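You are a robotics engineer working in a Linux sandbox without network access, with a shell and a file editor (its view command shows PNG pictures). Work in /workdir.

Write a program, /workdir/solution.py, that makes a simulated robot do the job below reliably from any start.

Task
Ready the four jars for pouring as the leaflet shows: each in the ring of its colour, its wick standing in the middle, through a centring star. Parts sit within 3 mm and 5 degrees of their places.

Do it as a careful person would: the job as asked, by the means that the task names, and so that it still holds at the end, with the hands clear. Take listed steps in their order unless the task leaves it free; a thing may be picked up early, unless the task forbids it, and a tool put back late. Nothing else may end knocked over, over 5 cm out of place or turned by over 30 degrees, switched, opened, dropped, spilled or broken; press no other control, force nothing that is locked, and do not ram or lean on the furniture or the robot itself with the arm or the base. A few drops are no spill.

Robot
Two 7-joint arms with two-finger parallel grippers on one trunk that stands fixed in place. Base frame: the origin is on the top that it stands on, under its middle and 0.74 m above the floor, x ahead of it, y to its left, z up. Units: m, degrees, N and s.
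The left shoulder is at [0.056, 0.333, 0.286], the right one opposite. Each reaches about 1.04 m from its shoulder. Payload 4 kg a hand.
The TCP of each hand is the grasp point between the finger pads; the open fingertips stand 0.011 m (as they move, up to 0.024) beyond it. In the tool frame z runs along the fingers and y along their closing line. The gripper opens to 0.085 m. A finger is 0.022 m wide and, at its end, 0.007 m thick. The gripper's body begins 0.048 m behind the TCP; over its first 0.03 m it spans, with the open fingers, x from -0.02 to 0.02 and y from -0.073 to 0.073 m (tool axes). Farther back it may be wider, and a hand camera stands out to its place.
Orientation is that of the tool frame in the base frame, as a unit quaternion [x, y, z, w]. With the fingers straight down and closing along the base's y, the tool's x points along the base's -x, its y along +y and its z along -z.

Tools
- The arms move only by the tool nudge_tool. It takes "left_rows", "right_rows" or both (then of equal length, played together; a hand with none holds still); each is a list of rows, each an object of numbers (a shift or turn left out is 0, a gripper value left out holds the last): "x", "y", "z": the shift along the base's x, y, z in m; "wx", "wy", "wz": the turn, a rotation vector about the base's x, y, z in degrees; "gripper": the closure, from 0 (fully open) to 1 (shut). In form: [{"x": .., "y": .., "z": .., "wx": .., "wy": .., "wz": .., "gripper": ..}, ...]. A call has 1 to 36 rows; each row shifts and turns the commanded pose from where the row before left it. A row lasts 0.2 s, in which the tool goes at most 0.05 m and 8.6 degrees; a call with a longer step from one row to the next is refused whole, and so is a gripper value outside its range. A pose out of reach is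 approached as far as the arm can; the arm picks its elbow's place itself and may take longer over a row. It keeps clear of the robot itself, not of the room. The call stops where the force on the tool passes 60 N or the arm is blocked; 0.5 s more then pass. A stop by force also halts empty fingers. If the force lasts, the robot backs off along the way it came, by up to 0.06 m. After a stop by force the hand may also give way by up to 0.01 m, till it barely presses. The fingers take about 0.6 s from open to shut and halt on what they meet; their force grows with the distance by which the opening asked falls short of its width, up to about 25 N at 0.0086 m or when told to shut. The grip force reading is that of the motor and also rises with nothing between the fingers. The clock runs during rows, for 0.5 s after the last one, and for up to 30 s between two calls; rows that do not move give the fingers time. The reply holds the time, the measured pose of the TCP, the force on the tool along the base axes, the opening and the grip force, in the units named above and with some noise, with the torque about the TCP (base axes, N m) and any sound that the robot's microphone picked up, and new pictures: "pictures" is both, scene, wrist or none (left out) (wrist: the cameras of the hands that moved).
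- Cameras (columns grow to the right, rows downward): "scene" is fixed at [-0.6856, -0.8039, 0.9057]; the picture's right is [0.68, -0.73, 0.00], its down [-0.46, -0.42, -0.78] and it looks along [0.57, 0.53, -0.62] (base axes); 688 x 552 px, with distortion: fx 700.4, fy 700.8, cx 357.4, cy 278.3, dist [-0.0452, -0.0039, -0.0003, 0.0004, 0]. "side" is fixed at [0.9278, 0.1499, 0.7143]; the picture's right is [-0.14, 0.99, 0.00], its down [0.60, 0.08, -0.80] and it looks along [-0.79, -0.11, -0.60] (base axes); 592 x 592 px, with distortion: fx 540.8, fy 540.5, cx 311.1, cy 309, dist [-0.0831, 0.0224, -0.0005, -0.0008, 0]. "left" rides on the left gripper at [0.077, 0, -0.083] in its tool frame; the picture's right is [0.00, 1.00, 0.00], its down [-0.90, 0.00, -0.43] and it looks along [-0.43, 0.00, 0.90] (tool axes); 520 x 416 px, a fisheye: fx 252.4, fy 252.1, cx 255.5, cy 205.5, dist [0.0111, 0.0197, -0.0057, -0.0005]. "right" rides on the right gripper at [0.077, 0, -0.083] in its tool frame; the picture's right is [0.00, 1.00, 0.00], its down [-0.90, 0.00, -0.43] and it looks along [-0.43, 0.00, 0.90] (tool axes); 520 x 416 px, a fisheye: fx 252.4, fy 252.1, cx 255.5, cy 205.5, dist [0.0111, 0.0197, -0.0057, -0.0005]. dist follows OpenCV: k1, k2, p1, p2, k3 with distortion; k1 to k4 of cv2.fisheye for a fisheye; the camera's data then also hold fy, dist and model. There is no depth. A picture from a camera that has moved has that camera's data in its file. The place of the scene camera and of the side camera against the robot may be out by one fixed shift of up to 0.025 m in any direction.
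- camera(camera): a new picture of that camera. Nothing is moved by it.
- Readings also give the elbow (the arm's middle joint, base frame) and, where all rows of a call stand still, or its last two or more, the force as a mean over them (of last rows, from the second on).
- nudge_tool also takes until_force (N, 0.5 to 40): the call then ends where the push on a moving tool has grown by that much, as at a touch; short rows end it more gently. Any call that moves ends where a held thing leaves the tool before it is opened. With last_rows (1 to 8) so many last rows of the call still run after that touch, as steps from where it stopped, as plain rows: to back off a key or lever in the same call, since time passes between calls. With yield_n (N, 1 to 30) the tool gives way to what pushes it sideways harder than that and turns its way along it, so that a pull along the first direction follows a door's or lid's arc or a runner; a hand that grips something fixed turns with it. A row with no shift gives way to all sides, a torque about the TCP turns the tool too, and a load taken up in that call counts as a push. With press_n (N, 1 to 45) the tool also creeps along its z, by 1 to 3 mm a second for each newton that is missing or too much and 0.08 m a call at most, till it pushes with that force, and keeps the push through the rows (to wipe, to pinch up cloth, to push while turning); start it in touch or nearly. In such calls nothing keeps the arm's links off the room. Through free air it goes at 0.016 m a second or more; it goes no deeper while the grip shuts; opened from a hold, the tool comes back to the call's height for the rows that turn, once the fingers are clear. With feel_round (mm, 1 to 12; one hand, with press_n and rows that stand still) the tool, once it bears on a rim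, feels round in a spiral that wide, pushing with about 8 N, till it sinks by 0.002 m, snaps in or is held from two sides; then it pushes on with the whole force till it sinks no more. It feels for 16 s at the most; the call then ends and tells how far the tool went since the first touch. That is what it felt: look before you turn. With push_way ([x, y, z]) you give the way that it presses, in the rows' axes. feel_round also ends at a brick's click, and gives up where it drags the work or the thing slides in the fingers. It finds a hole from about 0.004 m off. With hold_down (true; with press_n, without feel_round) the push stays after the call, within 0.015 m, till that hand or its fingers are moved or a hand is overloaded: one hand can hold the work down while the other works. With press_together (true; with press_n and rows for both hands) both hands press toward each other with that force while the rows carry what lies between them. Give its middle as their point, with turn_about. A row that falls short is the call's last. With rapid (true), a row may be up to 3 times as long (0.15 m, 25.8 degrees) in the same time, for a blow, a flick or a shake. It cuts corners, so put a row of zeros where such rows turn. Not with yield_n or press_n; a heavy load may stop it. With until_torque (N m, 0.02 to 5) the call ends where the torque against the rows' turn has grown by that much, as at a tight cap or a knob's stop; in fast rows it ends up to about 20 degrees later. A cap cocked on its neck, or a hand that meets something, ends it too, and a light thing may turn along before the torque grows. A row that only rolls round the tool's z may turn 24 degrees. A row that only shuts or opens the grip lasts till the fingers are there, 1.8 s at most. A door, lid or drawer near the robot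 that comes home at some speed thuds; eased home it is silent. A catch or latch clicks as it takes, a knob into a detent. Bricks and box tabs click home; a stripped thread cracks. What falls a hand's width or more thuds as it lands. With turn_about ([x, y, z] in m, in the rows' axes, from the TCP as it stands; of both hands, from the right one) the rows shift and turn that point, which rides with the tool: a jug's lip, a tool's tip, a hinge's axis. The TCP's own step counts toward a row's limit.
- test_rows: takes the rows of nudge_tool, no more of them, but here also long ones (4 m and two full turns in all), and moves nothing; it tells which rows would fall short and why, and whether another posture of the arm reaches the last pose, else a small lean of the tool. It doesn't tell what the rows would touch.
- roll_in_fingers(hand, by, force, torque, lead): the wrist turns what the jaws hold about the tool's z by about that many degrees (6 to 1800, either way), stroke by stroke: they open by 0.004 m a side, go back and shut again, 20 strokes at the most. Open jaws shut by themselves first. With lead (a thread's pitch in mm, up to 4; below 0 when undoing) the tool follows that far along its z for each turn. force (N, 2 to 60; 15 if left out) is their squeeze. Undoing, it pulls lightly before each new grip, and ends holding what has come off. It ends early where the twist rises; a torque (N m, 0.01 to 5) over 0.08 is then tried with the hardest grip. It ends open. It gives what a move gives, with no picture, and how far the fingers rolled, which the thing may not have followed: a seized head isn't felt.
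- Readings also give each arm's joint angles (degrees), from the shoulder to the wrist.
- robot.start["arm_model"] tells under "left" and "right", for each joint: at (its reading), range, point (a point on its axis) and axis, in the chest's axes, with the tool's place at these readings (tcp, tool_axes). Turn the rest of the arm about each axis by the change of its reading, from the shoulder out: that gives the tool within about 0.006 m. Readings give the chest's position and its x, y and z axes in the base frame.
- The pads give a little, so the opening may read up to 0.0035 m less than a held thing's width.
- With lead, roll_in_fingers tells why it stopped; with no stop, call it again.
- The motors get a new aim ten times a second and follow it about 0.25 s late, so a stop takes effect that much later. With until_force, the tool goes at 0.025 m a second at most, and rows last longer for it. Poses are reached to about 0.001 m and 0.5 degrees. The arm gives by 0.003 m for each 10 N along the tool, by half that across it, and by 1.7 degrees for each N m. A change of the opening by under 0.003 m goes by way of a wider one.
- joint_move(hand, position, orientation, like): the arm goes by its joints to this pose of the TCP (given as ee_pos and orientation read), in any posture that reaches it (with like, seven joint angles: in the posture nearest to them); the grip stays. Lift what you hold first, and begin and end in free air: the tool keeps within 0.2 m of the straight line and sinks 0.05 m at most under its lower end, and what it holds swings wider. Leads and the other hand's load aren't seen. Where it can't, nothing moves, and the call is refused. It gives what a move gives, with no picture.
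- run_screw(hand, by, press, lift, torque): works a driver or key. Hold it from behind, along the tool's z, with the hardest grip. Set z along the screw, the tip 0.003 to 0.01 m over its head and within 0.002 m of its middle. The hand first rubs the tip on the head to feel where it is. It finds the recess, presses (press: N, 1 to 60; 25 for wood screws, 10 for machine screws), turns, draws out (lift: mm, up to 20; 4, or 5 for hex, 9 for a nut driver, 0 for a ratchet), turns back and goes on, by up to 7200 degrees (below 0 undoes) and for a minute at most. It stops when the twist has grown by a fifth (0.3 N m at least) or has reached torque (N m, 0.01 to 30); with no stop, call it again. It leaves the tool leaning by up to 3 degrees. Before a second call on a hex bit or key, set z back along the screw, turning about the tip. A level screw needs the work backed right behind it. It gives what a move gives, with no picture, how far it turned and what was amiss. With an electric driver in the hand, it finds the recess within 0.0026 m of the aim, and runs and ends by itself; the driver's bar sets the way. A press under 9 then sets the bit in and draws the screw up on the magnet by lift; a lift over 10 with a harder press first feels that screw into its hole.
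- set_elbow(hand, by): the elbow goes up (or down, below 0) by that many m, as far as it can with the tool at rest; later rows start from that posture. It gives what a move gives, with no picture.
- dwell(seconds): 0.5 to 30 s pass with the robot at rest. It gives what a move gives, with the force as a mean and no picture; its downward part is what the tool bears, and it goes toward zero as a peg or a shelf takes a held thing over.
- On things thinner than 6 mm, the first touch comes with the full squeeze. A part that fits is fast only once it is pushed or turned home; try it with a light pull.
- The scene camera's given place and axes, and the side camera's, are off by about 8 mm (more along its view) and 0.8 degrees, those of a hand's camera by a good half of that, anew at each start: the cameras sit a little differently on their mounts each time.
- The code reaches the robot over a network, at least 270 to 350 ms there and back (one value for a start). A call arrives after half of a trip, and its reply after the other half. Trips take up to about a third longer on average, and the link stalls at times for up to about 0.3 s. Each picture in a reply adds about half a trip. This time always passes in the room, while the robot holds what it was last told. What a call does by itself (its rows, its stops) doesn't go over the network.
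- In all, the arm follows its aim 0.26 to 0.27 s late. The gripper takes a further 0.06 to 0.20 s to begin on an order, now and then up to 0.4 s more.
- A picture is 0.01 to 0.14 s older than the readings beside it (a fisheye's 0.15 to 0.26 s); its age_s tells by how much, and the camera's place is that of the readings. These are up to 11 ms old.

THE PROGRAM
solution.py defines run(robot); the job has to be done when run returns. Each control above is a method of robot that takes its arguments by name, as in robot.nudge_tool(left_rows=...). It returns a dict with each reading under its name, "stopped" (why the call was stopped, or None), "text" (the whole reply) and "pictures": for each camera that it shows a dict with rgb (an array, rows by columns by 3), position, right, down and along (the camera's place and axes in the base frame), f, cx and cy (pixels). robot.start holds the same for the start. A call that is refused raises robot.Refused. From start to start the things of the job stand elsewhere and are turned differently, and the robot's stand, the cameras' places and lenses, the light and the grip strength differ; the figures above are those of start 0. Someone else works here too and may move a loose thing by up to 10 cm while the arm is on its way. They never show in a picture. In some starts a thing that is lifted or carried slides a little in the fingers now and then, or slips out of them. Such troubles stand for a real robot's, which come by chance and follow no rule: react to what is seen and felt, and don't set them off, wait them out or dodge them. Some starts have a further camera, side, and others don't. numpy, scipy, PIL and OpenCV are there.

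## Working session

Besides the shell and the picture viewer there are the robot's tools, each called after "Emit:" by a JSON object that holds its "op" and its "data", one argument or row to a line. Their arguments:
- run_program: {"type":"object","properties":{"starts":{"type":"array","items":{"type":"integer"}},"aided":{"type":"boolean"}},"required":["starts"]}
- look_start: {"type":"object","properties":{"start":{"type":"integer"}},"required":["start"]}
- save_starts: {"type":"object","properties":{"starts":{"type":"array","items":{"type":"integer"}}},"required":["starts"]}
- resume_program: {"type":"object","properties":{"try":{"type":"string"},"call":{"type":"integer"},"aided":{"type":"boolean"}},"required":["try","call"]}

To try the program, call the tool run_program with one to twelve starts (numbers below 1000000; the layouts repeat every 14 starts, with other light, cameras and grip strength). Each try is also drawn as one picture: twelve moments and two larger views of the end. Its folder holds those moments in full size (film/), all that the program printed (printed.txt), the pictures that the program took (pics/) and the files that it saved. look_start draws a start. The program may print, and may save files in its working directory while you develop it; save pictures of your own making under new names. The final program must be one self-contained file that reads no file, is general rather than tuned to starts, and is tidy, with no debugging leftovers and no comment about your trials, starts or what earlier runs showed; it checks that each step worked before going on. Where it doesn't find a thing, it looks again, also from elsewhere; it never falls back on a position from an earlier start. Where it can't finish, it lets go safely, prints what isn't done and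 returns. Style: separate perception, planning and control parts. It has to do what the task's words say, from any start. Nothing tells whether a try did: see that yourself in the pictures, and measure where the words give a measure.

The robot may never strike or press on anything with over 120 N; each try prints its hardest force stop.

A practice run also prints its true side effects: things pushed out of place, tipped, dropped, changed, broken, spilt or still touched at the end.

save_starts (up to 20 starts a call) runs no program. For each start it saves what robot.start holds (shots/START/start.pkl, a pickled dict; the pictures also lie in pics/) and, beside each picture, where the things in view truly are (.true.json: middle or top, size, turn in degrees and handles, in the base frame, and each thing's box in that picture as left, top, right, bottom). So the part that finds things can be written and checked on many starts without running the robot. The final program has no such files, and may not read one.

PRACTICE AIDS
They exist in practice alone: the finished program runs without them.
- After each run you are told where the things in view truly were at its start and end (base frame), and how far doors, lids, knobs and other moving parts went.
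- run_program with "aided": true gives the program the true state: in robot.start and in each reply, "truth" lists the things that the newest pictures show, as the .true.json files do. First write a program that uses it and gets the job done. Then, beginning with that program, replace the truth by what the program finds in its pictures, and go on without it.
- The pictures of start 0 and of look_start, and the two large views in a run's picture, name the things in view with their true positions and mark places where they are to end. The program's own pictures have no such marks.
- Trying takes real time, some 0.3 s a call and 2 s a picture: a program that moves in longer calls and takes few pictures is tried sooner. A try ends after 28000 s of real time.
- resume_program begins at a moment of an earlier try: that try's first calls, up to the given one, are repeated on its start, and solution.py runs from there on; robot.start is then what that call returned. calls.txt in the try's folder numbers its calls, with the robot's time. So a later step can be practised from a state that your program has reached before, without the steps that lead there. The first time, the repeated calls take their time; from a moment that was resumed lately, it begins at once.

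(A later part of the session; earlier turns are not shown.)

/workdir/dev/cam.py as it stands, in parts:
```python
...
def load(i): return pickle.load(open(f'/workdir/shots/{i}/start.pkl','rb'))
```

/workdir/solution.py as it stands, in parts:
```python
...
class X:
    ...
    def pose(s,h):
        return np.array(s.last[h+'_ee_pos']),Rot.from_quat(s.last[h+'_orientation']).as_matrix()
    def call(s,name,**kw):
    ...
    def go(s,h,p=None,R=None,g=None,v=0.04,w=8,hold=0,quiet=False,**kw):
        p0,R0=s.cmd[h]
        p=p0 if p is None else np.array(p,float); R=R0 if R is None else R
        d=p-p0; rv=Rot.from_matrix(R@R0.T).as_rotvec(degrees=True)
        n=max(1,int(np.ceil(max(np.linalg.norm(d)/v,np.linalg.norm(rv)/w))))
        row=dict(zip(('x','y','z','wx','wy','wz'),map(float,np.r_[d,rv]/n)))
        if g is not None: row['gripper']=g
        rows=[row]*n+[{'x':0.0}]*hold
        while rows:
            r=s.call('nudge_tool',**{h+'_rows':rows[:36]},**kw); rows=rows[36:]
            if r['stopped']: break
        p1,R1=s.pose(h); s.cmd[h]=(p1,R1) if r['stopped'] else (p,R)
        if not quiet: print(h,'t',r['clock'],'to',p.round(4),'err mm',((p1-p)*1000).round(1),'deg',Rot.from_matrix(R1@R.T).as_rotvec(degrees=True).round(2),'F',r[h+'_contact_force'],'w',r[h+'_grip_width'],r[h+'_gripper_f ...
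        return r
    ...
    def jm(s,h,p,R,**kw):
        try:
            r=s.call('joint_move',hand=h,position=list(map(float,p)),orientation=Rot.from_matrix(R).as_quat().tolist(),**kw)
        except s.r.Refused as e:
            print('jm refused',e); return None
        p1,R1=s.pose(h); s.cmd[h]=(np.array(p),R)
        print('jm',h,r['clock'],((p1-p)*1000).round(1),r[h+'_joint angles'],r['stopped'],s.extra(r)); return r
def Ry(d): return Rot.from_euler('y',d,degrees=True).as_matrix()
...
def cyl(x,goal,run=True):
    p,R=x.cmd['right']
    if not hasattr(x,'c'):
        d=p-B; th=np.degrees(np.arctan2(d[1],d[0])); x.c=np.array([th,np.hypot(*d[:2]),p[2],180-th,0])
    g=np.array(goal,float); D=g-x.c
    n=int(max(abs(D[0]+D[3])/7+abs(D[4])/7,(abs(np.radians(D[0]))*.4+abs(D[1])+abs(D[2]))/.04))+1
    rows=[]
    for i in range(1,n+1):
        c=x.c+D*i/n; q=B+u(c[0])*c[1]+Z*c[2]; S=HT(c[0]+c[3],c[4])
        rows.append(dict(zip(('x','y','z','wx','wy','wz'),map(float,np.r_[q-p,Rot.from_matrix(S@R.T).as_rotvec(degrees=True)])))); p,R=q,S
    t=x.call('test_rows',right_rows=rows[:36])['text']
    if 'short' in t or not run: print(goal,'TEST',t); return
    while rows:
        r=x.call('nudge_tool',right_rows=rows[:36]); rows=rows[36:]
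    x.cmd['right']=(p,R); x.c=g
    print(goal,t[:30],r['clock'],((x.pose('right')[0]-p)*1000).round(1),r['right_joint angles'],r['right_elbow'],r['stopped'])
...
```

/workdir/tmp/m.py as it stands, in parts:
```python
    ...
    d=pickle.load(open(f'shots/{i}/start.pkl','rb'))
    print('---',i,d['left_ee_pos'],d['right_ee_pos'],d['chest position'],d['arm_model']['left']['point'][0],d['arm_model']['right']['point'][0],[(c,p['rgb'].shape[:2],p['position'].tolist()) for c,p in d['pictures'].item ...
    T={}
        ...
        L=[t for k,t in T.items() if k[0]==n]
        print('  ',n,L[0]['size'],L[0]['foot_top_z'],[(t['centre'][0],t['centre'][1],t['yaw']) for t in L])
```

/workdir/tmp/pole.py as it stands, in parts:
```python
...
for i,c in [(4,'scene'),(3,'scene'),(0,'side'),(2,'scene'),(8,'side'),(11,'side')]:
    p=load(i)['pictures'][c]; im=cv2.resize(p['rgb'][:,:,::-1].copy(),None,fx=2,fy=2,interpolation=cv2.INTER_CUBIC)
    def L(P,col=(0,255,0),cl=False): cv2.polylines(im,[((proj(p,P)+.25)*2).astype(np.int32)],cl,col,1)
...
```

View /workdir/runs/005_start3/film.png

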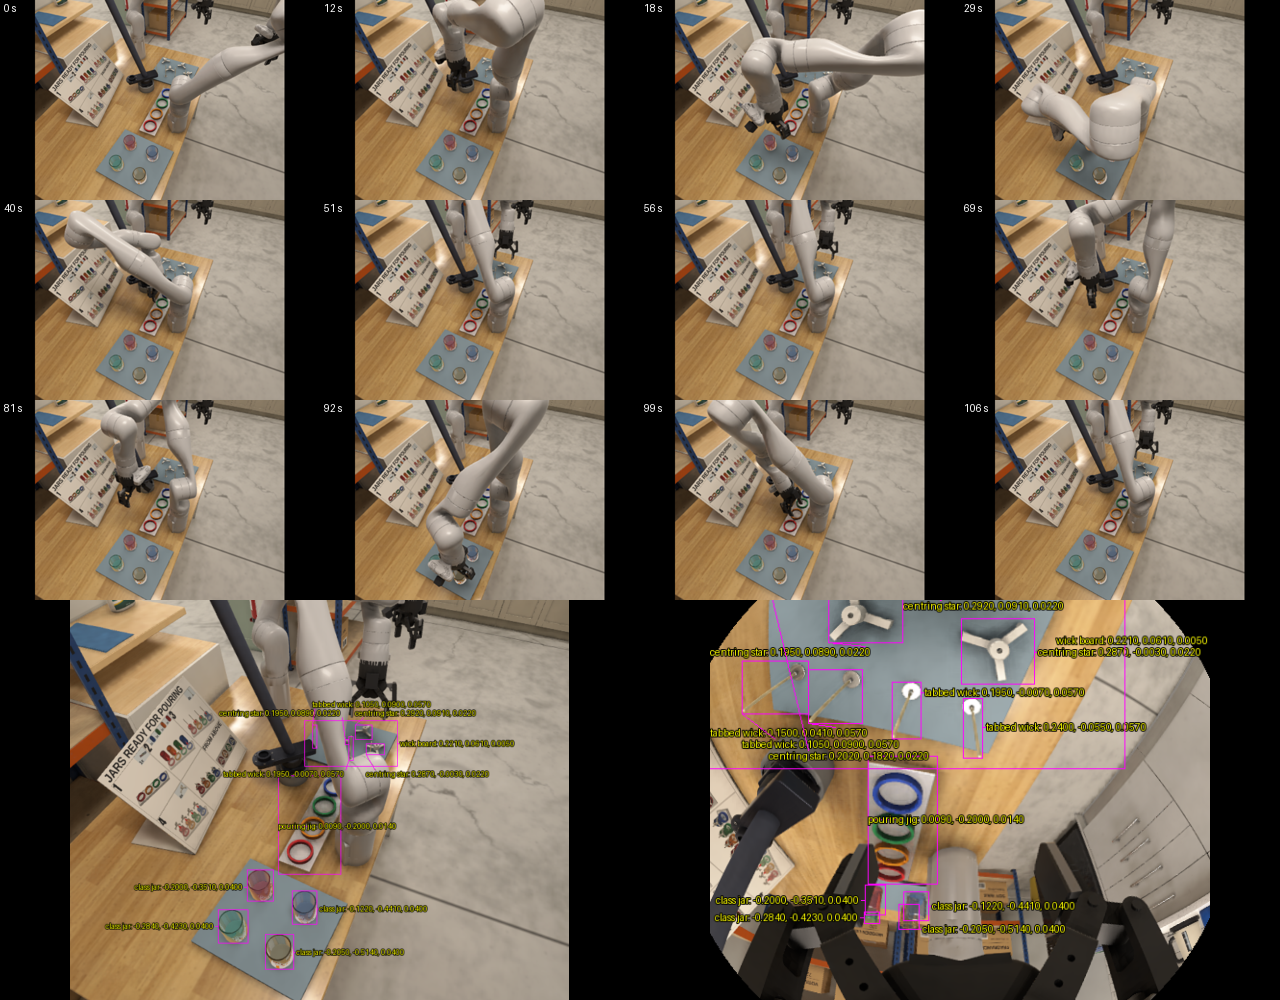

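View /workdir/tmp/c2.png

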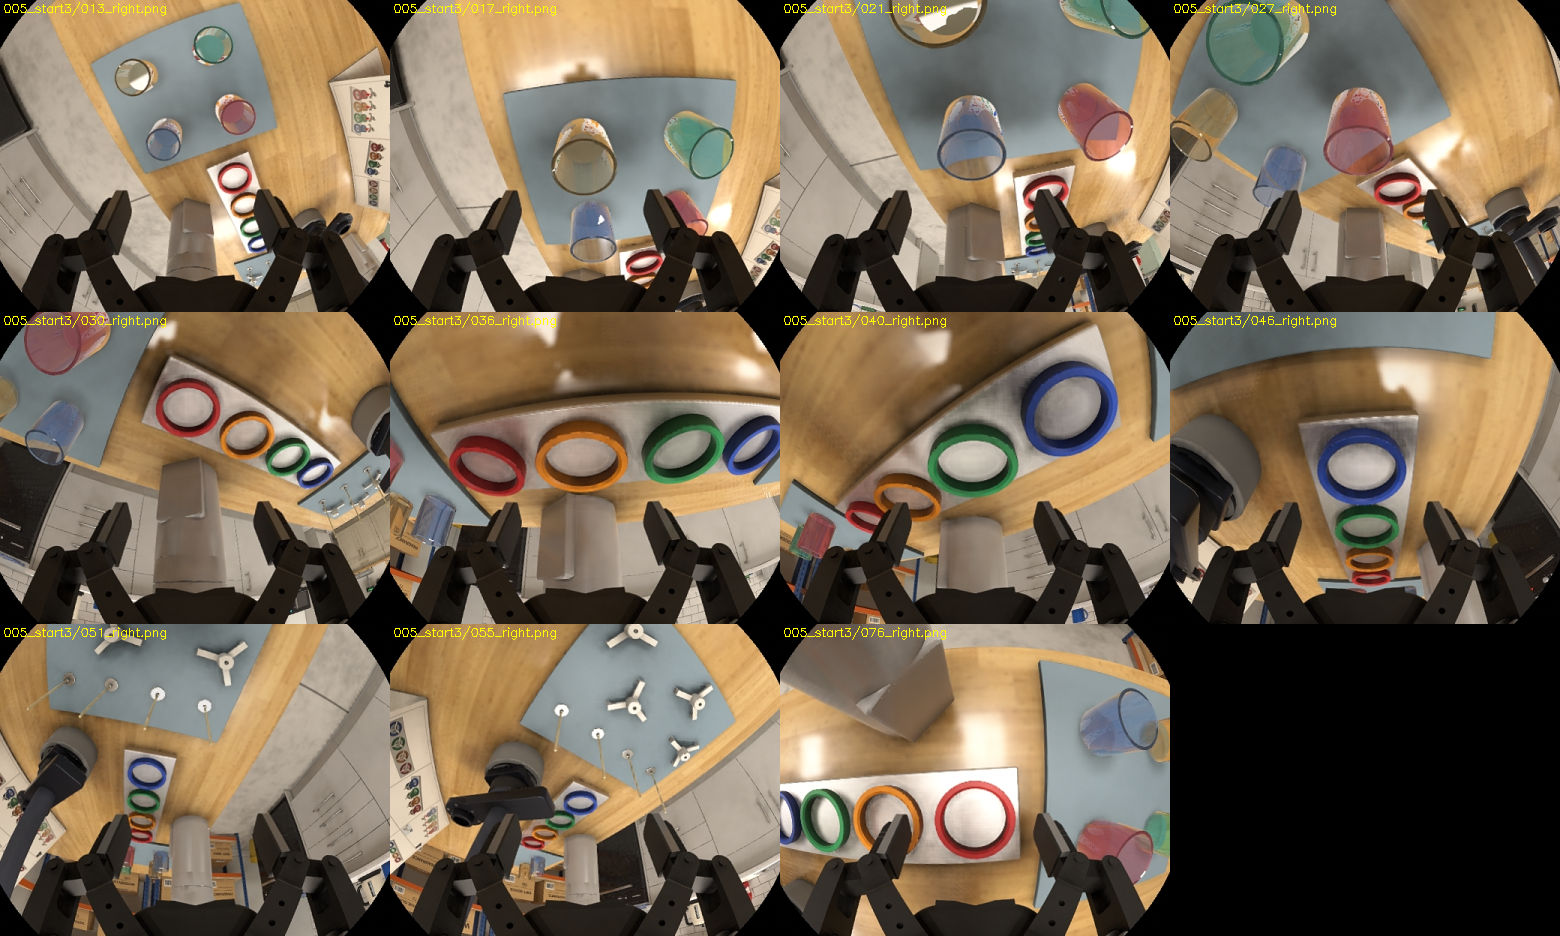

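```bash
cd /workdir
cat > dev/p0_head.py <<'E'
"""Readies four candle jars for pouring: jars into their rings, wicks into the jars, stars over the wicks.

Perception fits models of the parts to the pictures, planning chooses grasps and clear routes,
control drives one arm, and the job ties them together and checks every step.
Lengths are in metres, angles in degrees, and places in the base frame unless a name says otherwise.
"""
from dataclasses import dataclass, field, replace

import cv2
import numpy as np
from scipy.optimize import least_squares, linear_sum_assignment
from scipy.spatial.transform import Rotation

# ======================================================================================
# Dimensions and geometry
# ======================================================================================

COLOURS = ("red", "orange", "green", "blue")        # along the jig's x, as on the leaflet
RING_PITCH, RING_INNER, RING_OUTER = 0.080, 0.0285, 0.036
PLATE_TOP, RING_TOP = 0.015, 0.027
BOARD_SIZE, BOARD_TOP = (0.24, 0.28), 0.009
JAR_RADIUS, JAR_BORE, JAR_HEIGHT, JAR_FLOOR = 0.027, 0.0243, 0.062, 0.005
WICK_HEIGHT, WICK_RADIUS, TAB_RADIUS, TAB_HEIGHT = 0.095, 0.0013, 0.010, 0.002
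STAR_HEIGHT, STAR_RADIUS, HUB_RADIUS, HOLE_RADIUS = 0.026, 0.0335, 0.009, 0.0023
LUG_HEIGHT, SPOKE_TOP, SPOKE_HALF = 0.008, 0.012, 0.0035
SPOKES = (90.0, 210.0, 330.0)                       # the leaflet has one spoke square across the jig
HEIGHT = {"jar": JAR_HEIGHT, "wick": WICK_HEIGHT, "star": STAR_HEIGHT}
GRIP_WIDTH = {"jar": 2 * JAR_RADIUS, "wick": 2 * WICK_RADIUS, "star": 2 * HUB_RADIUS}

FULL_OPENING, FINGER_HALF = 0.085, 0.011
UPPER_ARM, FOREARM, HAND_LENGTH = 0.421, 0.314, 0.3095
CAMERA_IN_TOOL = np.array([0.077, 0.0, -0.083])
UP = np.array([0.0, 0.0, 1.0])


def wrap(angle, period=360.0):
    return (angle + period / 2) % period - period / 2


def unit(v):
    return v / (np.linalg.norm(v, axis=-1, keepdims=True) + 1e-12)


def toward(angle):
    """Level unit vectors at these headings."""
    a = np.radians(angle)
    return np.stack([np.cos(a), np.sin(a), np.zeros_like(a)], -1)


def bearing(v):
    return np.degrees(np.arctan2(v[..., 1], v[..., 0]))


def level_distance(a, b):
    return np.linalg.norm((a - b)[..., :2], axis=-1)


def turn(rotation_vector):
    return Rotation.from_rotvec(np.array(rotation_vector, float), degrees=True).as_matrix()


def yawed(angle):
    return turn(np.multiply.outer(angle, UP))


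def turn_between(start, end):
    return Rotation.from_matrix(end @ start.T).as_rotvec(degrees=True)


def tool_axes(heading, lean):
    """Tool axes (columns) with the camera's side toward `heading` and the fingers leaning that way by `lean`."""
    heading, lean = np.broadcast_arrays(heading, lean)
    out, t = toward(heading), np.radians(lean)[..., None]
    x, z = out * np.cos(t) + UP * np.sin(t), out * np.sin(t) - UP * np.cos(t)
    return np.stack([x, np.cross(z, x), z], -1)


def fingertip(opening):
    """How far the fingertips stand beyond the TCP."""
    return np.sqrt(0.057 ** 2 - (opening / 2 - 0.006) ** 2) - 0.0327


def segment_distance(points, a, b):
    along = np.clip((points - a) @ (b - a) / ((b - a) @ (b - a) + 1e-12), 0, 1)
    return np.linalg.norm(points - a - along[..., None] * (b - a), axis=-1)


@dataclass(eq=False)
class Part:
    """A jar, wick or star (origin: the middle of its foot, z along its axis), or the jig."""
    kind: str
    pos: np.ndarray
    axes: np.ndarray = field(default_factory=lambda: np.eye(3))
    colour: str = ""
    score: float = 0.0

    @property
    def yaw(self):
        return float(bearing(self.axes[:, 0]))

    @property
    def tilt(self):
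        return float(np.degrees(np.arccos(np.clip(self.axes[2, 2], -1, 1))))

    def at(self, height):
        return self.pos + self.axes[:, 2] * height

    def seen_from(self, origin, axes):
        return replace(self, pos=(self.pos - origin) @ axes, axes=axes.T @ self.axes)

    def carried_by(self, origin, axes):
        return replace(self, pos=origin + axes @ self.pos, axes=axes @ self.axes)


def ring_centre(jig, colour):
    """The middle of a ring, on the jig's plate."""
    return jig.at(PLATE_TOP) + jig.axes[:, 0] * RING_PITCH * (COLOURS.index(colour) - 1.5)


class Setback(Exception):
    """A step did not work out."""


E
cat > dev/p2_planning.py <<'E'
# ======================================================================================
# Planning
# ======================================================================================
# A pose is an array [x, y, z, heading, lean] of the TCP; the closing line always stays level.

WRIST_RANGE = (0.265, 0.705)        # distance from the shoulder
TWIST_LIMIT = 140.0                 # of the heading, against the direction from the shoulder
CLUTTER_TOP = 0.28                  # away from the work, things as tall as the leaflet may stand
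MAST = [((0, 0, 0.0), (0, 0, 0.04), 0.055), ((0, 0, 0.1), (-0.21, 0, 1.1), 0.028),
        ((0.058, 0.018, 0.098), (-0.11, 0.018, 0.108), 0.025), ((0.058, -0.018, 0.098), (-0.11, -0.018, 0.108), 0.025)]
HEADINGS = np.arange(-180.0, 180.0, 10.0)
LEANS = np.arange(-32.0, 49.0, 4.0)
PICK_OPENING = {"jar": 0.080, "wick": 0.026, "star": 0.038}
RELEASE_OPENING = {"jar": 0.066, "wick": 0.018, "star": 0.032}


def pose_of(position, heading, lean):
    heading, lean = np.broadcast_arrays(heading, lean)
    position = np.broadcast_to(position, heading.shape + (3,))
    return np.concatenate([position, heading[..., None], lean[..., None]], -1)


def axes_of(pose):
    return tool_axes(pose[..., 3], pose[..., 4])


def raised(pose, by):
    return pose + np.array([0, 0, by, 0, 0])


def hand_balls(opening):
    """Balls [x, y, z, radius] that cover the hand and its cameras, in the tool frame."""
    half, tip = opening / 2, fingertip(opening)
    knuckle, joint = np.array([0, 0.05 + half / 4, -0.063, 0.019]), np.array([0, half + 0.022, tip - 0.045, 0.013])
    finger = [[x, half + r, tip - back, r + 0.001] for x in (-0.007, 0.007)
              for back, r in ((0.005, 0.004), (0.016, 0.007), (0.032, 0.007))]
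    finger = np.array(finger + [knuckle, joint, (knuckle + joint) / 2, [0.055, 0.025, -0.165, 0.03]])
    body = [[0, 0, -0.085, 0.04], [0, 0, -0.125, 0.046], [0.085, 0, -0.097, 0.025], [-0.055, 0, -0.1, 0.025]]
    body += [[0, 0, z, 0.054] for z in (-0.175, -0.22, -0.265, -0.31)]
    return np.vstack([finger, finger * [1, -1, 1, 1], body])


def part_balls(part):
    """Balls that cover a part, in the frame that the part is given in."""
    if part.kind == "jar":
        local = [[*(toward(a) * 0.017 + UP * z), 0.013] for a in range(0, 360, 60) for z in (0.009, 0.031, 0.053)]
    elif part.kind == "wick":
        local = [[0, 0, 0.003, TAB_RADIUS]] + [[0, 0, z, 0.005] for z in np.linspace(0.02, 0.091, 7)]
    else:
        local = [[0, 0, 0.016, 0.012]] + [[*(toward(a) * 0.027 + UP * 0.006), 0.009] for a in SPOKES]
    local = np.array(local)
    return np.column_stack([part.pos + local[:, :3] @ part.axes.T, local[:, 3]])


class Planner:
    """Chooses poses and routes for one arm among the things as they now stand."""

    def __init__(self, shoulder, other_arm, work_areas, jig, parts):
        self.shoulder = shoulder
        self.work_areas = work_areas
        self.rods = [(np.array(a, float), np.array(b, float), r) for a, b, r in MAST]
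        self.rods += [(a, b, 0.065) for a, b in zip(other_arm, other_arm[1:])]
        foot = shoulder * [1, 1, 0]
        socket = foot - [0.035, 0, 0]
        self.small_rods = [(foot, shoulder + UP * 0.02, 0.062), (socket, socket + UP * 0.06, 0.05)]
        self.posts = [(ring_centre(jig, colour), RING_OUTER, RING_TOP) for colour in COLOURS] if jig else []
        for part in parts:
            if part.tilt < 15 and part.kind != "wick":
                self.posts.append((part.pos, STAR_RADIUS if part.kind == "star" else JAR_RADIUS,
                                   part.pos[2] + HEIGHT[part.kind]))
            else:
                radius = {"jar": JAR_RADIUS, "wick": 0.004, "star": STAR_RADIUS}[part.kind]
                self.small_rods.append((part.pos, part.at(HEIGHT[part.kind]), radius))

    def wrist(self, poses):
        return poses[..., :3] - axes_of(poses)[..., 2] * HAND_LENGTH

    def twist(self, poses):
        return wrap(poses[..., 3] - bearing(self.wrist(poses) - self.shoulder))

    def highest_elbow(self, poses):
        span = self.wrist(poses) - self.shoulder
        length = np.linalg.norm(span, axis=-1, keepdims=True)
        way = span / length
        along = np.minimum((UPPER_ARM ** 2 - FOREARM ** 2 + length ** 2) / (2 * length), UPPER_ARM)
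        return self.shoulder + way * along + unit(UP - way * way[..., 2:]) * np.sqrt(UPPER_ARM ** 2 - along ** 2)

    def spare_reach(self, poses):
        length = np.linalg.norm(self.wrist(poses) - self.shoulder, axis=-1)
        return np.minimum(length - WRIST_RANGE[0], WRIST_RANGE[1] - length)

    def _room(self, points):
        """Distance to the mast, the other arm and whatever may stand round the work."""
        flat = points * [1, 1, 0]
        outside = np.min([segment_distance(flat, a * [1, 1, 0], b * [1, 1, 0]) - r for a, b, r in self.work_areas]
                         + [np.ones(points.shape[:-1])], axis=0)
        clutter = np.maximum(points[..., 2] - CLUTTER_TOP, 0.5 * points[..., 2] - 0.87 * outside)
        return np.min([clutter] + [segment_distance(points, a, b) - r for a, b, r in self.rods], axis=0)

    def distance(self, points):
        """Distance from points to the nearest obstacle other than the bench."""
        gaps = [self._room(points)] + [segment_distance(points, a, b) - r for a, b, r in self.small_rods]
        for centre, radius, top in self.posts:
            beside, above = level_distance(points, centre) - radius, points[..., 2] - top
            gaps.append(np.where((beside > 0) & (above > 0), np.hypot(beside, above), np.maximum(beside, above)))
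        return np.min(gaps, axis=0)

    def clearance(self, poses, balls):
        """The smallest gap that the arm, the hand and its load leave at each pose."""
        centres = poses[..., None, :3] + balls[:, :3] @ np.swapaxes(axes_of(poses), -1, -2)
        hand = (self.distance(centres) - balls[:, 3]).min(-1)
        bench = (centres[..., 2] - balls[:, 3] - BOARD_TOP)[..., balls[:, 2] < -0.04].min(-1)
        elbow, wrist = self.highest_elbow(poses), self.wrist(poses)
        links = [self.shoulder + (elbow - self.shoulder) * s for s in (0.4, 0.6, 0.8, 1.0)]
        links += [elbow + (wrist - elbow) * s for s in (0.25, 0.5, 0.75)]
        return np.min([hand, bench, self._room(np.stack(links, -2)).min(-1) - 0.052], axis=0)

    def cost(self, poses, opening, rises=(0.0,)):
        """How awkward each pose is, with those straight above it; infinite where it cannot be taken."""
        stack = np.stack([raised(poses, rise) for rise in rises])
        gap, spare = self.clearance(stack, hand_balls(opening)).min(0), self.spare_reach(stack).min(0)
        twist = np.abs(self.twist(poses))
        cost = (np.abs(poses[..., 4]) / 25 + (twist / 130) ** 2 + 4 * np.clip(1 - gap / 0.03, 0, 1) ** 2
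                + np.clip(1 - spare / 0.035, 0, 1) ** 2)
        return np.where((gap > 0.002) & (spare > 0) & (twist < TWIST_LIMIT), cost, np.inf)

    def viewpoints(self, target, distance, avoid=()):
        """Poses that show the target to the hand camera, best first, turned away from the headings in `avoid`."""
        heading, lean = (grid.ravel() for grid in np.meshgrid(HEADINGS, LEANS[::2]))
        sight = CAMERA_IN_TOOL + distance * unit(np.array([-0.16, 0, 1]))
        poses = pose_of(target - tool_axes(heading, lean) @ sight, heading, lean)
        cost = self.cost(poses, FULL_OPENING)
        for other in avoid:
            cost += 4 * np.clip(1 - np.abs(wrap(heading - other)) / 90, 0, 1)
        return [poses[i] for i in np.argsort(cost)[:24:3] if np.isfinite(cost[i])]

    def transfers(self, part, goal):
        """Pairs of poses that take an upright part and set it at its goal, best first."""
        heading, lean = np.meshgrid(HEADINGS, LEANS)
        places = grip_pose(goal, heading, lean)
        place_cost = self.cost(places, RELEASE_OPENING[part.kind], (0, 0.05, 0.1))
        if part.kind == "star":
            picks = grip_pose(part, heading + part.yaw - goal.yaw, lean)
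            fitting = np.where(wrap(HEADINGS[:, None] - HEADINGS, 120) == 0, 0, np.inf)
        else:
            picks, fitting = grip_pose(part, heading, lean), 0
        pick_cost = self.cost(picks, PICK_OPENING[part.kind], (0, 0.05, 0.1))
        swing = np.abs(self.twist(picks)[:, :, None] - self.twist(places)[:, None, :])
        cost = pick_cost[:, :, None] + place_cost[:, None, :] + swing / 200 + fitting
        pairs = []
        while len(pairs) < 8 and np.isfinite(cost.min()):
            t, i, j = np.unravel_index(np.argmin(cost), cost.shape)
            pairs.append((picks[t, i], places[t, j]))
            cost[t, max(i - 2, 0):i + 3, max(j - 1, 0):j + 2] = np.inf
        return pairs

    def _polar(self, pose, twist):
        span = self.wrist(pose) - self.shoulder
        return np.array([bearing(span), np.hypot(span[0], span[1]), pose[2], twist, pose[4]])

    def _from_polar(self, states):
        heading, lean = states[..., 0] + states[..., 3], states[..., 4]
        wrist = self.shoulder + toward(states[..., 0]) * states[..., 1:2]
        position = wrist + tool_axes(heading, lean)[..., 2] * HAND_LENGTH
        position[..., 2] = states[..., 2]
        return pose_of(position, heading, lean)

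    def routes(self, start, twist, goal, balls):
        """Yields clear ways (arrays of poses) that rise, swing round the shoulder and sink, the shortest first."""
        first = self._polar(start, twist + wrap(self.twist(start) - twist))
        last = self._polar(goal, self.twist(goal))
        last[0] = first[0] + wrap(last[0] - first[0])
        level = max(first[2], last[2])
        detours = [(rise, out, roll) for rise in (0, 0.02, 0.04, 0.07, 0.1, 0.14, 0.2)
                   for out in (0, -0.04, 0.04, -0.08, 0.1, -0.14) for roll in (0, -35, 35, -70, 70)]
        detours.sort(key=lambda d: 2 * d[0] + abs(d[1]) + abs(d[2]) / 700)
        ends = np.array([start, goal])
        least_gap = min(0.018, self.clearance(ends, balls).min() - 0.002)
        least_spare = min(-0.005, self.spare_reach(ends).min() - 0.002)
        for rise, out, roll in detours:
            high = [np.array([s[0], s[1], level + rise, s[3], s[4]]) for s in (first, last)]
            corners = [first, high[0], (high[0] + high[1]) / 2 + [0, out, 0, roll, 0], high[1], last]
            states = [first[None]]
            for a, b in zip(corners, corners[1:]):
                steps = int(np.ceil(np.linalg.norm((b - a) / [2.5, 0.015, 0.015, 6, 4])))
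                states.append(np.linspace(a, b, steps + 1)[1:])
            way = self._from_polar(np.vstack(states))
            if self.spare_reach(way).min() >= least_spare and self.clearance(way, balls).min() >= least_gap:
                yield way


def grip_pose(part, heading, lean):
    """Where the TCP goes to hold an upright part: a jar by its wall, a wick by its top, a star by its hub."""
    along = tool_axes(heading, lean)[..., 2]
    tip = fingertip(GRIP_WIDTH[part.kind])
    if part.kind == "jar":
        position = part.at(JAR_HEIGHT - 0.016) - along * 0.004
    elif part.kind == "wick":
        position = part.at(WICK_HEIGHT - 0.014) - along * (tip - 0.014)
    else:
        corner = FINGER_HALF * np.hypot(along[..., 0], along[..., 1])
        position = part.at(SPOKE_TOP + 0.002) + UP * corner[..., None] - along * tip
    return pose_of(position, heading, lean)


E
cat > dev/p3_control.py <<'E'
# ======================================================================================
# Control
# ======================================================================================

ROW_KEYS = ("x", "y", "z", "wx", "wy", "wz")
ROWS_PER_CALL = 36
STILL = {"x": 0.0}


class Arm:
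    """One arm with its gripper and its camera."""

    def __init__(self, robot, side, readings):
        self.robot, self.side, self.readings = robot, side, readings
        model = robot.start["arm_model"][side]
        self.shoulder = np.add(robot.start["chest position"], [*model["point"][0][:2], model["point"][1][2]])
        self.roll_sign = np.sign(np.dot(model["axis"][6], np.subtract(model["point"][6], model["tcp"])))
        self.mount = np.zeros(6)

    def read(self, name):
        return np.array(self.readings[f"{self.side}_{name}"], float)

    @property
    def position(self):
        return self.read("ee_pos")

    @property
    def axes(self):
        return Rotation.from_quat(self.read("orientation")).as_matrix()

    @property
    def pose(self):
        heading = bearing(np.cross(UP, self.axes[:, 1]))
        along = self.axes[:, 2]
        return pose_of(self.position, heading, np.degrees(np.arctan2(along @ toward(heading), -along[2])))

    @property
    def twist(self):
        return self.roll_sign * self.read("joint angles")[6]

    @property
    def opening(self):
        return float(self.read("grip_width"))

    def skeleton(self):
        wrist = self.position - self.axes[:, 2] * HAND_LENGTH
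        camera = self.position + self.axes @ CAMERA_IN_TOOL
        return [self.shoulder * [1, 1, 0], self.shoulder, self.read("elbow"), wrist, self.position, camera]

    def _call(self, tool, **arguments):
        try:
            reply = getattr(self.robot, tool)(**arguments)
        except self.robot.Refused as refusal:
            raise Setback(f"{tool} was refused: {refusal}") from refusal
        self.readings.update(reply)
        return reply

    def rows(self, way, stride=0.045):
        """Rows that follow the poses from where the tool is, evenly and within a row's limits."""
        way = np.vstack([self.pose, way])
        way[:, 3] = np.unwrap(way[:, 3], period=360)
        steps = np.diff(way, axis=0)
        effort = np.maximum(np.linalg.norm(steps[:, :3], axis=1) / stride, np.linalg.norm(steps[:, 3:], axis=1) / 7.8)
        done = np.concatenate([[0], np.cumsum(effort + 1e-9)])
        marks = np.linspace(0, done[-1], int(np.ceil(done[-1])) + 1)[1:]
        roll = turn_between(self.axes, axes_of(way[0]))
        roll *= min(1 / len(marks), 0.7 / (np.linalg.norm(roll) + 1e-9))
        rows, last = [], way[0]
        for mark in marks:
            pose = np.array([np.interp(mark, done, column) for column in way.T])
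            rotation = turn_between(axes_of(last), axes_of(pose)) + yawed(pose[3] - way[0, 3]) @ roll
            rows.append(dict(zip(ROW_KEYS, map(float, [*(pose - last)[:3], *rotation]))))
            last = pose
        return rows

    def play(self, rows, **options):
        """Plays the rows; returns why they were stopped, or None."""
        for first in range(0, len(rows), ROWS_PER_CALL):
            reply = self._call("nudge_tool", **{f"{self.side}_rows": rows[first:first + ROWS_PER_CALL]}, **options)
            if reply["stopped"]:
                return reply["stopped"]
        return None

    def can_follow(self, way):
        rows = self.rows(way)
        merged = []
        for group in np.array_split(np.array([[row[key] for key in ROW_KEYS] for row in rows]),
                                    min(len(rows), ROWS_PER_CALL)):
            rotation = np.eye(3)
            for step in group:
                rotation = turn(step[3:]) @ rotation
            merged.append(dict(zip(ROW_KEYS, map(float, [*group[:, :3].sum(0), *turn_between(np.eye(3), rotation)]))))
        return "fall short" not in self._call("test_rows", **{f"{self.side}_rows": merged})["text"]

    def follow(self, way, opening=None, stride=0.045):
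        rows = self.rows(way, stride)
        if opening is not None:
            rows[0]["gripper"] = 1 - opening / FULL_OPENING
        stopped = self.play(rows)
        if stopped:
            raise Setback(stopped)

    def rise(self, by, stride=0.025):
        self.follow(raised(self.pose, by), stride=stride)

    def feel(self, pose, force, stride):
        """Goes straight toward a pose; tells whether it touched something on the way."""
        return self.play(self.rows(pose, stride), until_force=force) is not None

    def settle(self, point, target, tolerance=0.0006):
        """Brings a point of the tool frame over a target, closer than one move does."""
        for _ in range(4):
            error = target - self.position - self.axes @ point
            if np.hypot(error[0], error[1]) < tolerance:
                return
            error *= min(1, 0.04 / np.linalg.norm(error))
            self.play([{"x": float(error[0]), "y": float(error[1])}])

    def set_opening(self, opening):
        self.play([{"gripper": 1 - opening / FULL_OPENING}, STILL])

    def lift_elbow(self, by):
        self._call("set_elbow", hand=self.side, by=float(by))

    def look(self):
        picture = self._call("camera", camera=self.side)["pictures"][self.side]
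        return View(picture, self.mount, (self.position, self.axes, self.opening))


E
cat > dev/log.py <<'E'


# ---- practice only: logging wrapper
import pickle as _pickle, time as _time
class _Logged:
    def __init__(s, robot):
        s.r, s.start, s.Refused, s.log, s.clock = robot, robot.start, robot.Refused, [], 0
        s.truth = robot.start.get('truth'); s.f = open('calls_full.txt', 'w')
    def __getattr__(s, name):
        def call(**kw):
            try:
                r = getattr(s.r, name)(**kw)
            except s.Refused as e:
                print('REFUSED', name, e, file=s.f); raise
            s.clock = r.get('clock', s.clock); s.truth = r.get('truth', s.truth)
            lean = {k: v for k, v in r.items() if k != 'pictures'}
            lean['pictures'] = {c: {k: v for k, v in p.items() if k != 'rgb'} for c, p in r['pictures'].items()}
            s.log.append((name, kw, lean, dict(_TAG)))
            h = 'left' if 'left_rows' in kw else 'right'
            extra = {k: v for k, v in r.items() if k not in s.start and 'joints allow' not in k and 'mean' not in k and not k.startswith('stopped') and k not in ('taken', 'truth')}
            print(len(s.log), name, s.clock, len(kw.get(h + '_rows', [])), {k: v for k, v in kw.items() if 'rows' not in k}, *[r.get(h + '_' + k, '') for k in ('ee_pos', 'grip_width', 'contact_force', 'joint angles', 'elbow')], (r['stopped'] or '')[:120], extra or '', _TAG.get('tag', ''), file=s.f, flush=True)
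            return r
        return call
_TAG = {}
_run = run
def run(robot):
    global _R
    _R = _Logged(robot); t = _time.time(); c = _time.process_time()
    try:
        _run(_R)
    finally:
        _pickle.dump(_R.log, open('log.pkl', 'wb'))
        print('real', round(_time.time() - t), 'cpu', round(_time.process_time() - c))
E
cat > dev/aided_job.py <<'E'
class View:
    def __init__(s,*a): pass
KIND={'class jar':'jar','tabbed wick':'wick','centring star':'star','pouring jig':'jig'}
def true_parts():
    out=[]
    for t in _R.truth:
        k=KIND.get(t['name'])
        if not k: continue
        p=np.array([*t['centre'][:2],t['foot_top_z'][0]])
        if k=='star': p-=toward(t['yaw']+90.)*.0066
        out.append(Part(k,p,yawed(t['yaw'])@turn([t['tilt'],0,0])))
    return out
class Job:
    def __init__(s,robot):
        rd=dict(robot.start); s.arm=Arm(robot,'right',rd); s.other=Arm(robot,'left',rd); s.held=None
        P=true_parts(); s.jig=[p for p in P if p.kind=='jig'][0]
        s.boards=[np.mean([p.pos for p in P if p.kind in ks],0) for ks in (('wick','star'),('jar',))]
    def planner(s,skip=None):
        ends=[ring_centre(s.jig,c) for c in ('red','blue')]
        parts=[p for p in true_parts() if p.kind!='jig']
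        areas=[(*ends,.14)]+[(b,b,.21) for b in s.boards]+[(b,s.jig.pos,.12) for b in s.boards]+[(p.pos,p.pos,.1) for p in parts]
        if s.held: skip=s.held.carried_by(s.arm.position,s.arm.axes)
        if skip: parts=[p for p in parts if p.kind!=skip.kind or np.linalg.norm(p.pos-skip.pos)>.03]
        return Planner(s.arm.shoulder,s.other.skeleton(),areas,s.jig,parts)
    def travel(s,goal,opening=None):
        pl=s.planner(); a=s.arm
        balls=hand_balls(max(a.opening,opening or 0))
        if s.held: balls=np.vstack([balls,part_balls(s.held)])
        for n,way in enumerate(pl.routes(a.pose,a.twist,goal,balls)):
            if a.can_follow(way): break
            if n>5: raise Setback('cannot follow')
        else: raise Setback('no route')
        a.follow(way,opening)
        sag=pl.highest_elbow(a.pose)[2]-a.read('elbow')[2]
        if sag>.04:
            try: a.lift_elbow(sag)
            except Setback as e: print(e)
    def look(s,tag):
        _TAG['tag']=tag; _TAG['held']=s.held and (s.held.kind,s.held.pos,s.held.axes); s.arm.look(); _TAG.clear()
    def survey(s,target,ds):
        used=[]
        for d in ds:
            p=s.planner().viewpoints(target,d,used)[0]; used.append(p[3]); s.travel(p,FULL_OPENING); s.look('survey')
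    def near(s,kind,pos): return min([p for p in true_parts() if p.kind==kind],key=lambda p:np.linalg.norm(p.pos-pos))
    def slip(s,tag):
        a=s.arm; e=s.held.carried_by(a.position,a.axes); t=s.near(e.kind,e.pos)
        print('   ',tag,_R.clock,'true-expected',((t.pos-e.pos)*1000).round(1),'tilt',round(t.tilt),'w',a.opening)
        if a.opening<GRIP_WIDTH[e.kind]*.3: raise Setback('lost')
    def move(s,kind,colour,part):
        a=s.arm; c=ring_centre(s.jig,colour)
        goal=Part(kind,c+UP*{'jar':0,'wick':JAR_FLOOR,'star':JAR_HEIGHT-LUG_HEIGHT}[kind],s.jig.axes)
        up={'jar':.06,'wick':.05,'star':.04}[kind]
        for _ in range(3):
            pick,place=s.planner(part).transfers(part,goal)[0]
            print(kind,colour,_R.clock,pick.round(3),place.round(3))
            s.travel(raised(pick,up),PICK_OPENING[kind]); s.look('hover '+kind)
            now=s.near(kind,part.pos); moved=np.linalg.norm(now.pos-part.pos); part=now
            if moved<.004: break
            print('    MOVED',moved)
        a.follow(raised(pick,.008),stride=.02); a.settle(np.zeros(3),pick[:3],.001); a.feel(pick,5,.004); a.set_opening(0)
        s.held=part.seen_from(a.position,a.axes); s.held.pos[1]=0
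        a.rise(.025); s.look('held '+kind); s.slip('lifted')
        entry={'jar':.012,'wick':.057,'star':.038}[kind]
        s.travel(raised(place,entry+.025)); s.look('over '+kind); s.slip('over')
        place[:3]=goal.pos-axes_of(place)@s.held.pos
        z={'jar':.017,'wick':.01,'star':.042}[kind]
        a.follow(raised(place,z),stride=.02); a.settle(s.held.pos,goal.pos); s.look('entry '+kind)
        t=a.feel(raised(a.pose,-z-.006),3,.0025)
        print('    touch',t,((a.position+a.axes@s.held.pos-goal.pos)*1000).round(1),a.read('contact_force'))
        s.look('seated '+kind)
        a.set_opening(RELEASE_OPENING[kind]); s.held=None; a.rise(up); s.look('done '+kind)
        t=s.near(kind,goal.pos); print('    result',((t.pos-goal.pos)*1000).round(1),round(t.tilt),round(wrap(t.yaw-goal.yaw,120)))
def run(robot):
    j=Job(robot); o=j.other
    o.follow(pose_of(np.array([.5,.52,.35]),180.,0.))
    j.survey(j.boards[0],(.34,.28,.28)); j.survey(j.jig.pos,(.28,.28)); j.survey(j.boards[1],(.34,.3))
    jars=dict(zip(COLOURS,[p for p in true_parts() if p.kind=='jar']))
    for kind in ('jar','wick','star'):
        for colour in (COLOURS[::-1] if kind=='jar' else COLOURS):
            for attempt in range(2):
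                j.jig=j.near('jig',j.jig.pos)
                free=[p for p in true_parts() if p.kind==kind and p.pos[2]<.012 and p.tilt<10]
                if not free: break
                part=min(free,key=lambda p:np.linalg.norm(p.pos-(jars[colour].pos if kind=='jar' else j.arm.shoulder)))
                try: j.move(kind,colour,part); break
                except (Setback,IndexError) as e:
                    print('    SETBACK',_R.clock,repr(e),j.arm.position); j.held=None
                    robot.dwell(seconds=1); robot.camera(camera='scene'); j.look('lost'); print([t for t in _R.truth if KIND.get(t['name'])==kind])
                    try: j.survey(j.arm.position*[1,1,0],(.3,.3))
                    except (Setback,IndexError) as e: print(repr(e))
        j.survey(j.jig.pos+UP*.05,(.25,))
        robot.camera(camera='scene')
E
cat > dev/build.sh <<'E'
cd /workdir/dev; cat p0_head.py p1_perception.py p2_planning.py p3_control.py p4_job.py "$@" > ../solution.py
E
cd dev; cat p0_head.py p2_planning.py p3_control.py aided_job.py log.py > ../solution.py; cd ..
cat > dev/fake.py <<'E'
# kinematic fake robot for dry runs of the planner
import sys,pickle,json,numpy as np,os,time
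from scipy.spatial.transform import Rotation as Rot
sys.path.insert(0,'/workdir')
import solution as S
class Fake:
    class Refused(Exception): pass
    def __init__(s,i):
        s.start=pickle.load(open(f'/workdir/shots/{i}/start.pkl','rb')); T={}
        for c in s.start['pictures']:
            for t in json.load(open(f'/workdir/shots/{i}/pics/000_{c}.true.json'))['things']: T[tuple(t['centre'])]=t
        s.start['truth']=list(T.values()); s.st=dict(s.start); s.st['pictures']={'right':{},'scene':{}}; s.held=None
    def nudge_tool(s,**kw):
        for h in ('left','right'):
            for r in kw.get(h+'_rows',[]):
                d=np.array([r.get(k,0) for k in S.ROW_KEYS]); assert np.linalg.norm(d[:3])<=.05 and np.linalg.norm(d[3:])<=8.6,d
                p=np.array(s.st[h+'_ee_pos']); Q=Rot.from_rotvec(d[3:],degrees=True)
                if s.held:
                    c=np.array(s.held['centre']); n=p+d[:3]+Q.apply(c-p); s.held['centre']=list(n); s.held['foot_top_z']=list(np.array(s.held['foot_top_z'])+n[2]-c[2]); s.held['yaw']+=d[5]
                s.st[h+'_ee_pos']=p+d[:3]; s.st[h+'_orientation']=(Q*Rot.from_quat(s.st[h+'_orientation'])).as_quat(); s.st['clock']+=.2
                if 'gripper' in r:
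                    w=.085*(1-r['gripper'])
                    if s.held: s.held['foot_top_z'][0]+=.006
                    s.held=None
                    if w==0:
                        s.held=min([t for t in s.st['truth'] if t['name'] in S.KIND],key=lambda t:np.linalg.norm(np.array([*t['centre'][:2],t['foot_top_z'][1]])-p)); w=S.GRIP_WIDTH[S.KIND[s.held['name']]]
                    s.st[h+'_grip_width']=w
        s.st['clock']=round(s.st['clock']+.9,1); return dict(s.st)
    def test_rows(s,**kw): return dict(s.st)
    camera=set_elbow=dwell=test_rows
os.chdir('/workdir/tmp')
for i in map(int,sys.argv[1:]): print('=====',i); S.run(Fake(i))
E
python3 dev/fake.py 0 3 5 6 10 2>&1 | grep -v -e "true-exp" -e touch -e result | cut -c1-200
```

```text
===== 0
jar blue 32.4 [-9.2e-02 -4.0e-01  5.9e-02 -1.7e+02 -2.0e+01] [  0.136  -0.049   0.065  30.    -20.   ]
jar green 62.5 [-2.55e-01 -4.00e-01  5.90e-02 -1.80e+02 -8.00e+00] [ 7.60e-02 -1.04e-01  6.50e-02  7.00e+01 -8.00e+00]
    SETBACK 62.5 Setback('no route') [ 0.13594724 -0.04947616  0.11875877]
[{'name': 'class jar', 'centre': [-0.179, -0.319, 0.04], 'size': [0.054, 0.054, 0.062], 'yaw': 47.0, 'tilt': 0, 'foot_top_z': [0.009, 0.071], 'box': [170, 231, 183, 254]}, {'name': 'class jar', 'centr
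jar green 68.3 [-2.55e-01 -4.00e-01  5.90e-02 -1.80e+02 -8.00e+00] [ 7.60e-02 -1.04e-01  6.50e-02  7.00e+01 -8.00e+00]
jar orange 90.7 [-1.67e-01 -4.81e-01  5.90e-02  1.70e+02 -2.40e+01] [ 1.90e-02 -1.58e-01  6.50e-02  5.00e+01 -2.40e+01]
jar red 114.3 [-1.81e-01 -3.20e-01  5.80e-02 -1.50e+02 -3.20e+01] [-4.30e-02 -2.14e-01  6.40e-02 -1.80e+02 -3.20e+01]
wick red 139.4 [ 3.07e-01  5.60e-02  9.90e-02  1.10e+02 -2.00e+01] [-4.30e-02 -2.12e-01  1.10e-01  1.40e+02 -2.00e+01]
wick orange 158.2 [ 3.63e-01  1.50e-02  1.00e-01  3.00e+01 -1.60e+01] [ 1.80e-02 -1.57e-01  1.11e-01  8.00e+01 -1.60e+01]
wick green 178.4 [ 0.255  0.094  0.1   90.    -4.   ] [ 7.60e-02 -1.04e-01  1.11e-01  1.00e+02 -4.00e+00]
wick blue 195.8 [ 0.202  0.132  0.1   70.     0.   ] [ 1.35e-01 -5.00e-02  1.11e-01  7.00e+01  0.00e+00]
star red 214.7 [  0.41    0.073   0.05   21.    -20.   ] [-4.60e-02 -2.07e-01  1.10e-01  1.30e+02 -2.00e+01]
    SETBACK 223.8 Setback('no route') [0.41007336 0.07308936 0.07452251]
[{'name': 'centring star', 'centre': [np.float64(0.397), np.float64(0.074), np.float64(0.04700000000000001)], 'size': [0.062, 0.054, 0.026], 'yaw': np.float64(54.0), 'tilt': 0, 'foot_top_z': [np.float
star red 229.6 [ 3.00e-01  1.56e-01  5.00e-02  6.10e+01 -2.00e+01] [-4.50e-02 -2.07e-01  1.10e-01  1.20e+02 -2.00e+01]
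    SETBACK 244.2 Setback('no route') [0.30042015 0.15584209 0.07452251]
[{'name': 'centring star', 'centre': [np.float64(0.3970000000000001), np.float64(0.07399999999999994), np.float64(0.08974339435266165)], 'size': [0.062, 0.054, 0.026], 'yaw': np.float64(53.99999999999
star orange 249.6 [  0.394   0.169   0.049  46.    -12.   ] [ 1.50e-02 -1.55e-01  1.09e-01  1.30e+02 -1.20e+01]
    SETBACK 259.3 Setback('no route') [0.39397692 0.16936313 0.07397874]
[{'name': 'centring star', 'centre': [np.float64(0.3970000000000001), np.float64(0.07399999999999994), np.float64(0.08974339435266165)], 'size': [0.062, 0.054, 0.026], 'yaw': np.float64(53.99999999999
star orange 264.7 [ 2.85e-01  2.49e-01  4.90e-02  9.60e+01 -1.20e+01] [ 1.50e-02 -1.55e-01  1.09e-01  1.30e+02 -1.20e+01]
    SETBACK 264.7 Setback('no route') [0.3683401  0.18416456 0.21323219]
[{'name': 'centring star', 'centre': [np.float64(0.3970000000000001), np.float64(0.07399999999999994), np.float64(0.08974339435266165)], 'size': [0.062, 0.054, 0.026], 'yaw': np.float64(53.99999999999
star green 275.9 [ 2.86e-01  2.46e-01  4.80e-02  6.60e+01 -4.00e+00] [ 7.60e-02 -1.03e-01  1.08e-01  1.00e+02 -4.00e+00]
real 15 cpu 15
===== 3
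jar blue 31.4 [-1.23e-01 -4.41e-01  5.90e-02 -1.60e+02 -1.20e+01] [ 9.40e-02 -1.14e-01  6.50e-02  7.00e+01 -1.20e+01]
jar green 54.2 [-2.86e-01 -4.23e-01  5.90e-02  1.70e+02 -2.40e+01] [ 3.8e-02 -1.7e-01  6.5e-02  6.0e+01 -2.4e+01]
    SETBACK 54.2 Setback('no route') [ 0.09413725 -0.11436569  0.11891259]
[{'name': 'class jar', 'centre': [-0.2, -0.351, 0.04], 'size': [0.054, 0.054, 0.062], 'yaw': 41.0, 'tilt': 0, 'foot_top_z': [0.009, 0.071], 'box': [243, 184, 267, 221]}, {'name': 'class jar', 'centre'
jar green 59.4 [-2.86e-01 -4.23e-01  5.90e-02  1.70e+02 -2.40e+01] [ 3.8e-02 -1.7e-01  6.5e-02  6.0e+01 -2.4e+01]
jar orange 80.4 [-2.06e-01 -5.16e-01  5.80e-02 -1.20e+02 -3.20e+01] [-2.10e-02 -2.28e-01  6.40e-02  1.70e+02 -3.20e+01]
jar red 103.0 [-2.02e-01 -3.52e-01  5.90e-02 -1.60e+02 -2.80e+01] [-7.80e-02 -2.85e-01  6.50e-02 -1.80e+02 -2.80e+01]
wick red 122.7 [  0.244  -0.054   0.099  20.    -24.   ] [-7.90e-02 -2.83e-01  1.10e-01  1.50e+02 -2.40e+01]
wick orange 144.3 [ 1.94e-01 -3.00e-03  9.90e-02  1.00e+02 -2.40e+01] [-2.20e-02 -2.25e-01  1.10e-01  1.30e+02 -2.40e+01]
wick green 165.3 [ 1.5e-01  4.4e-02  1.0e-01  9.0e+01 -1.6e+01] [ 3.70e-02 -1.69e-01  1.11e-01  1.00e+02 -1.60e+01]
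wick blue 183.9 [ 0.105  0.091  0.1   80.    -8.   ] [ 0.094 -0.114  0.111 80.    -8.   ]
star red 203.8 [ 2.97e-01 -2.00e-03  5.00e-02  4.80e+01 -2.00e+01] [-8.40e-02 -2.83e-01  1.10e-01  1.70e+02 -2.00e+01]
star orange 227.2 [ 2.07e-01  9.80e-02  5.00e-02  5.80e+01 -2.40e+01] [-2.60e-02 -2.21e-01  1.10e-01  1.30e+02 -2.40e+01]
    SETBACK 227.2 Setback('no route') [-0.08401103 -0.2834143   0.14352251]
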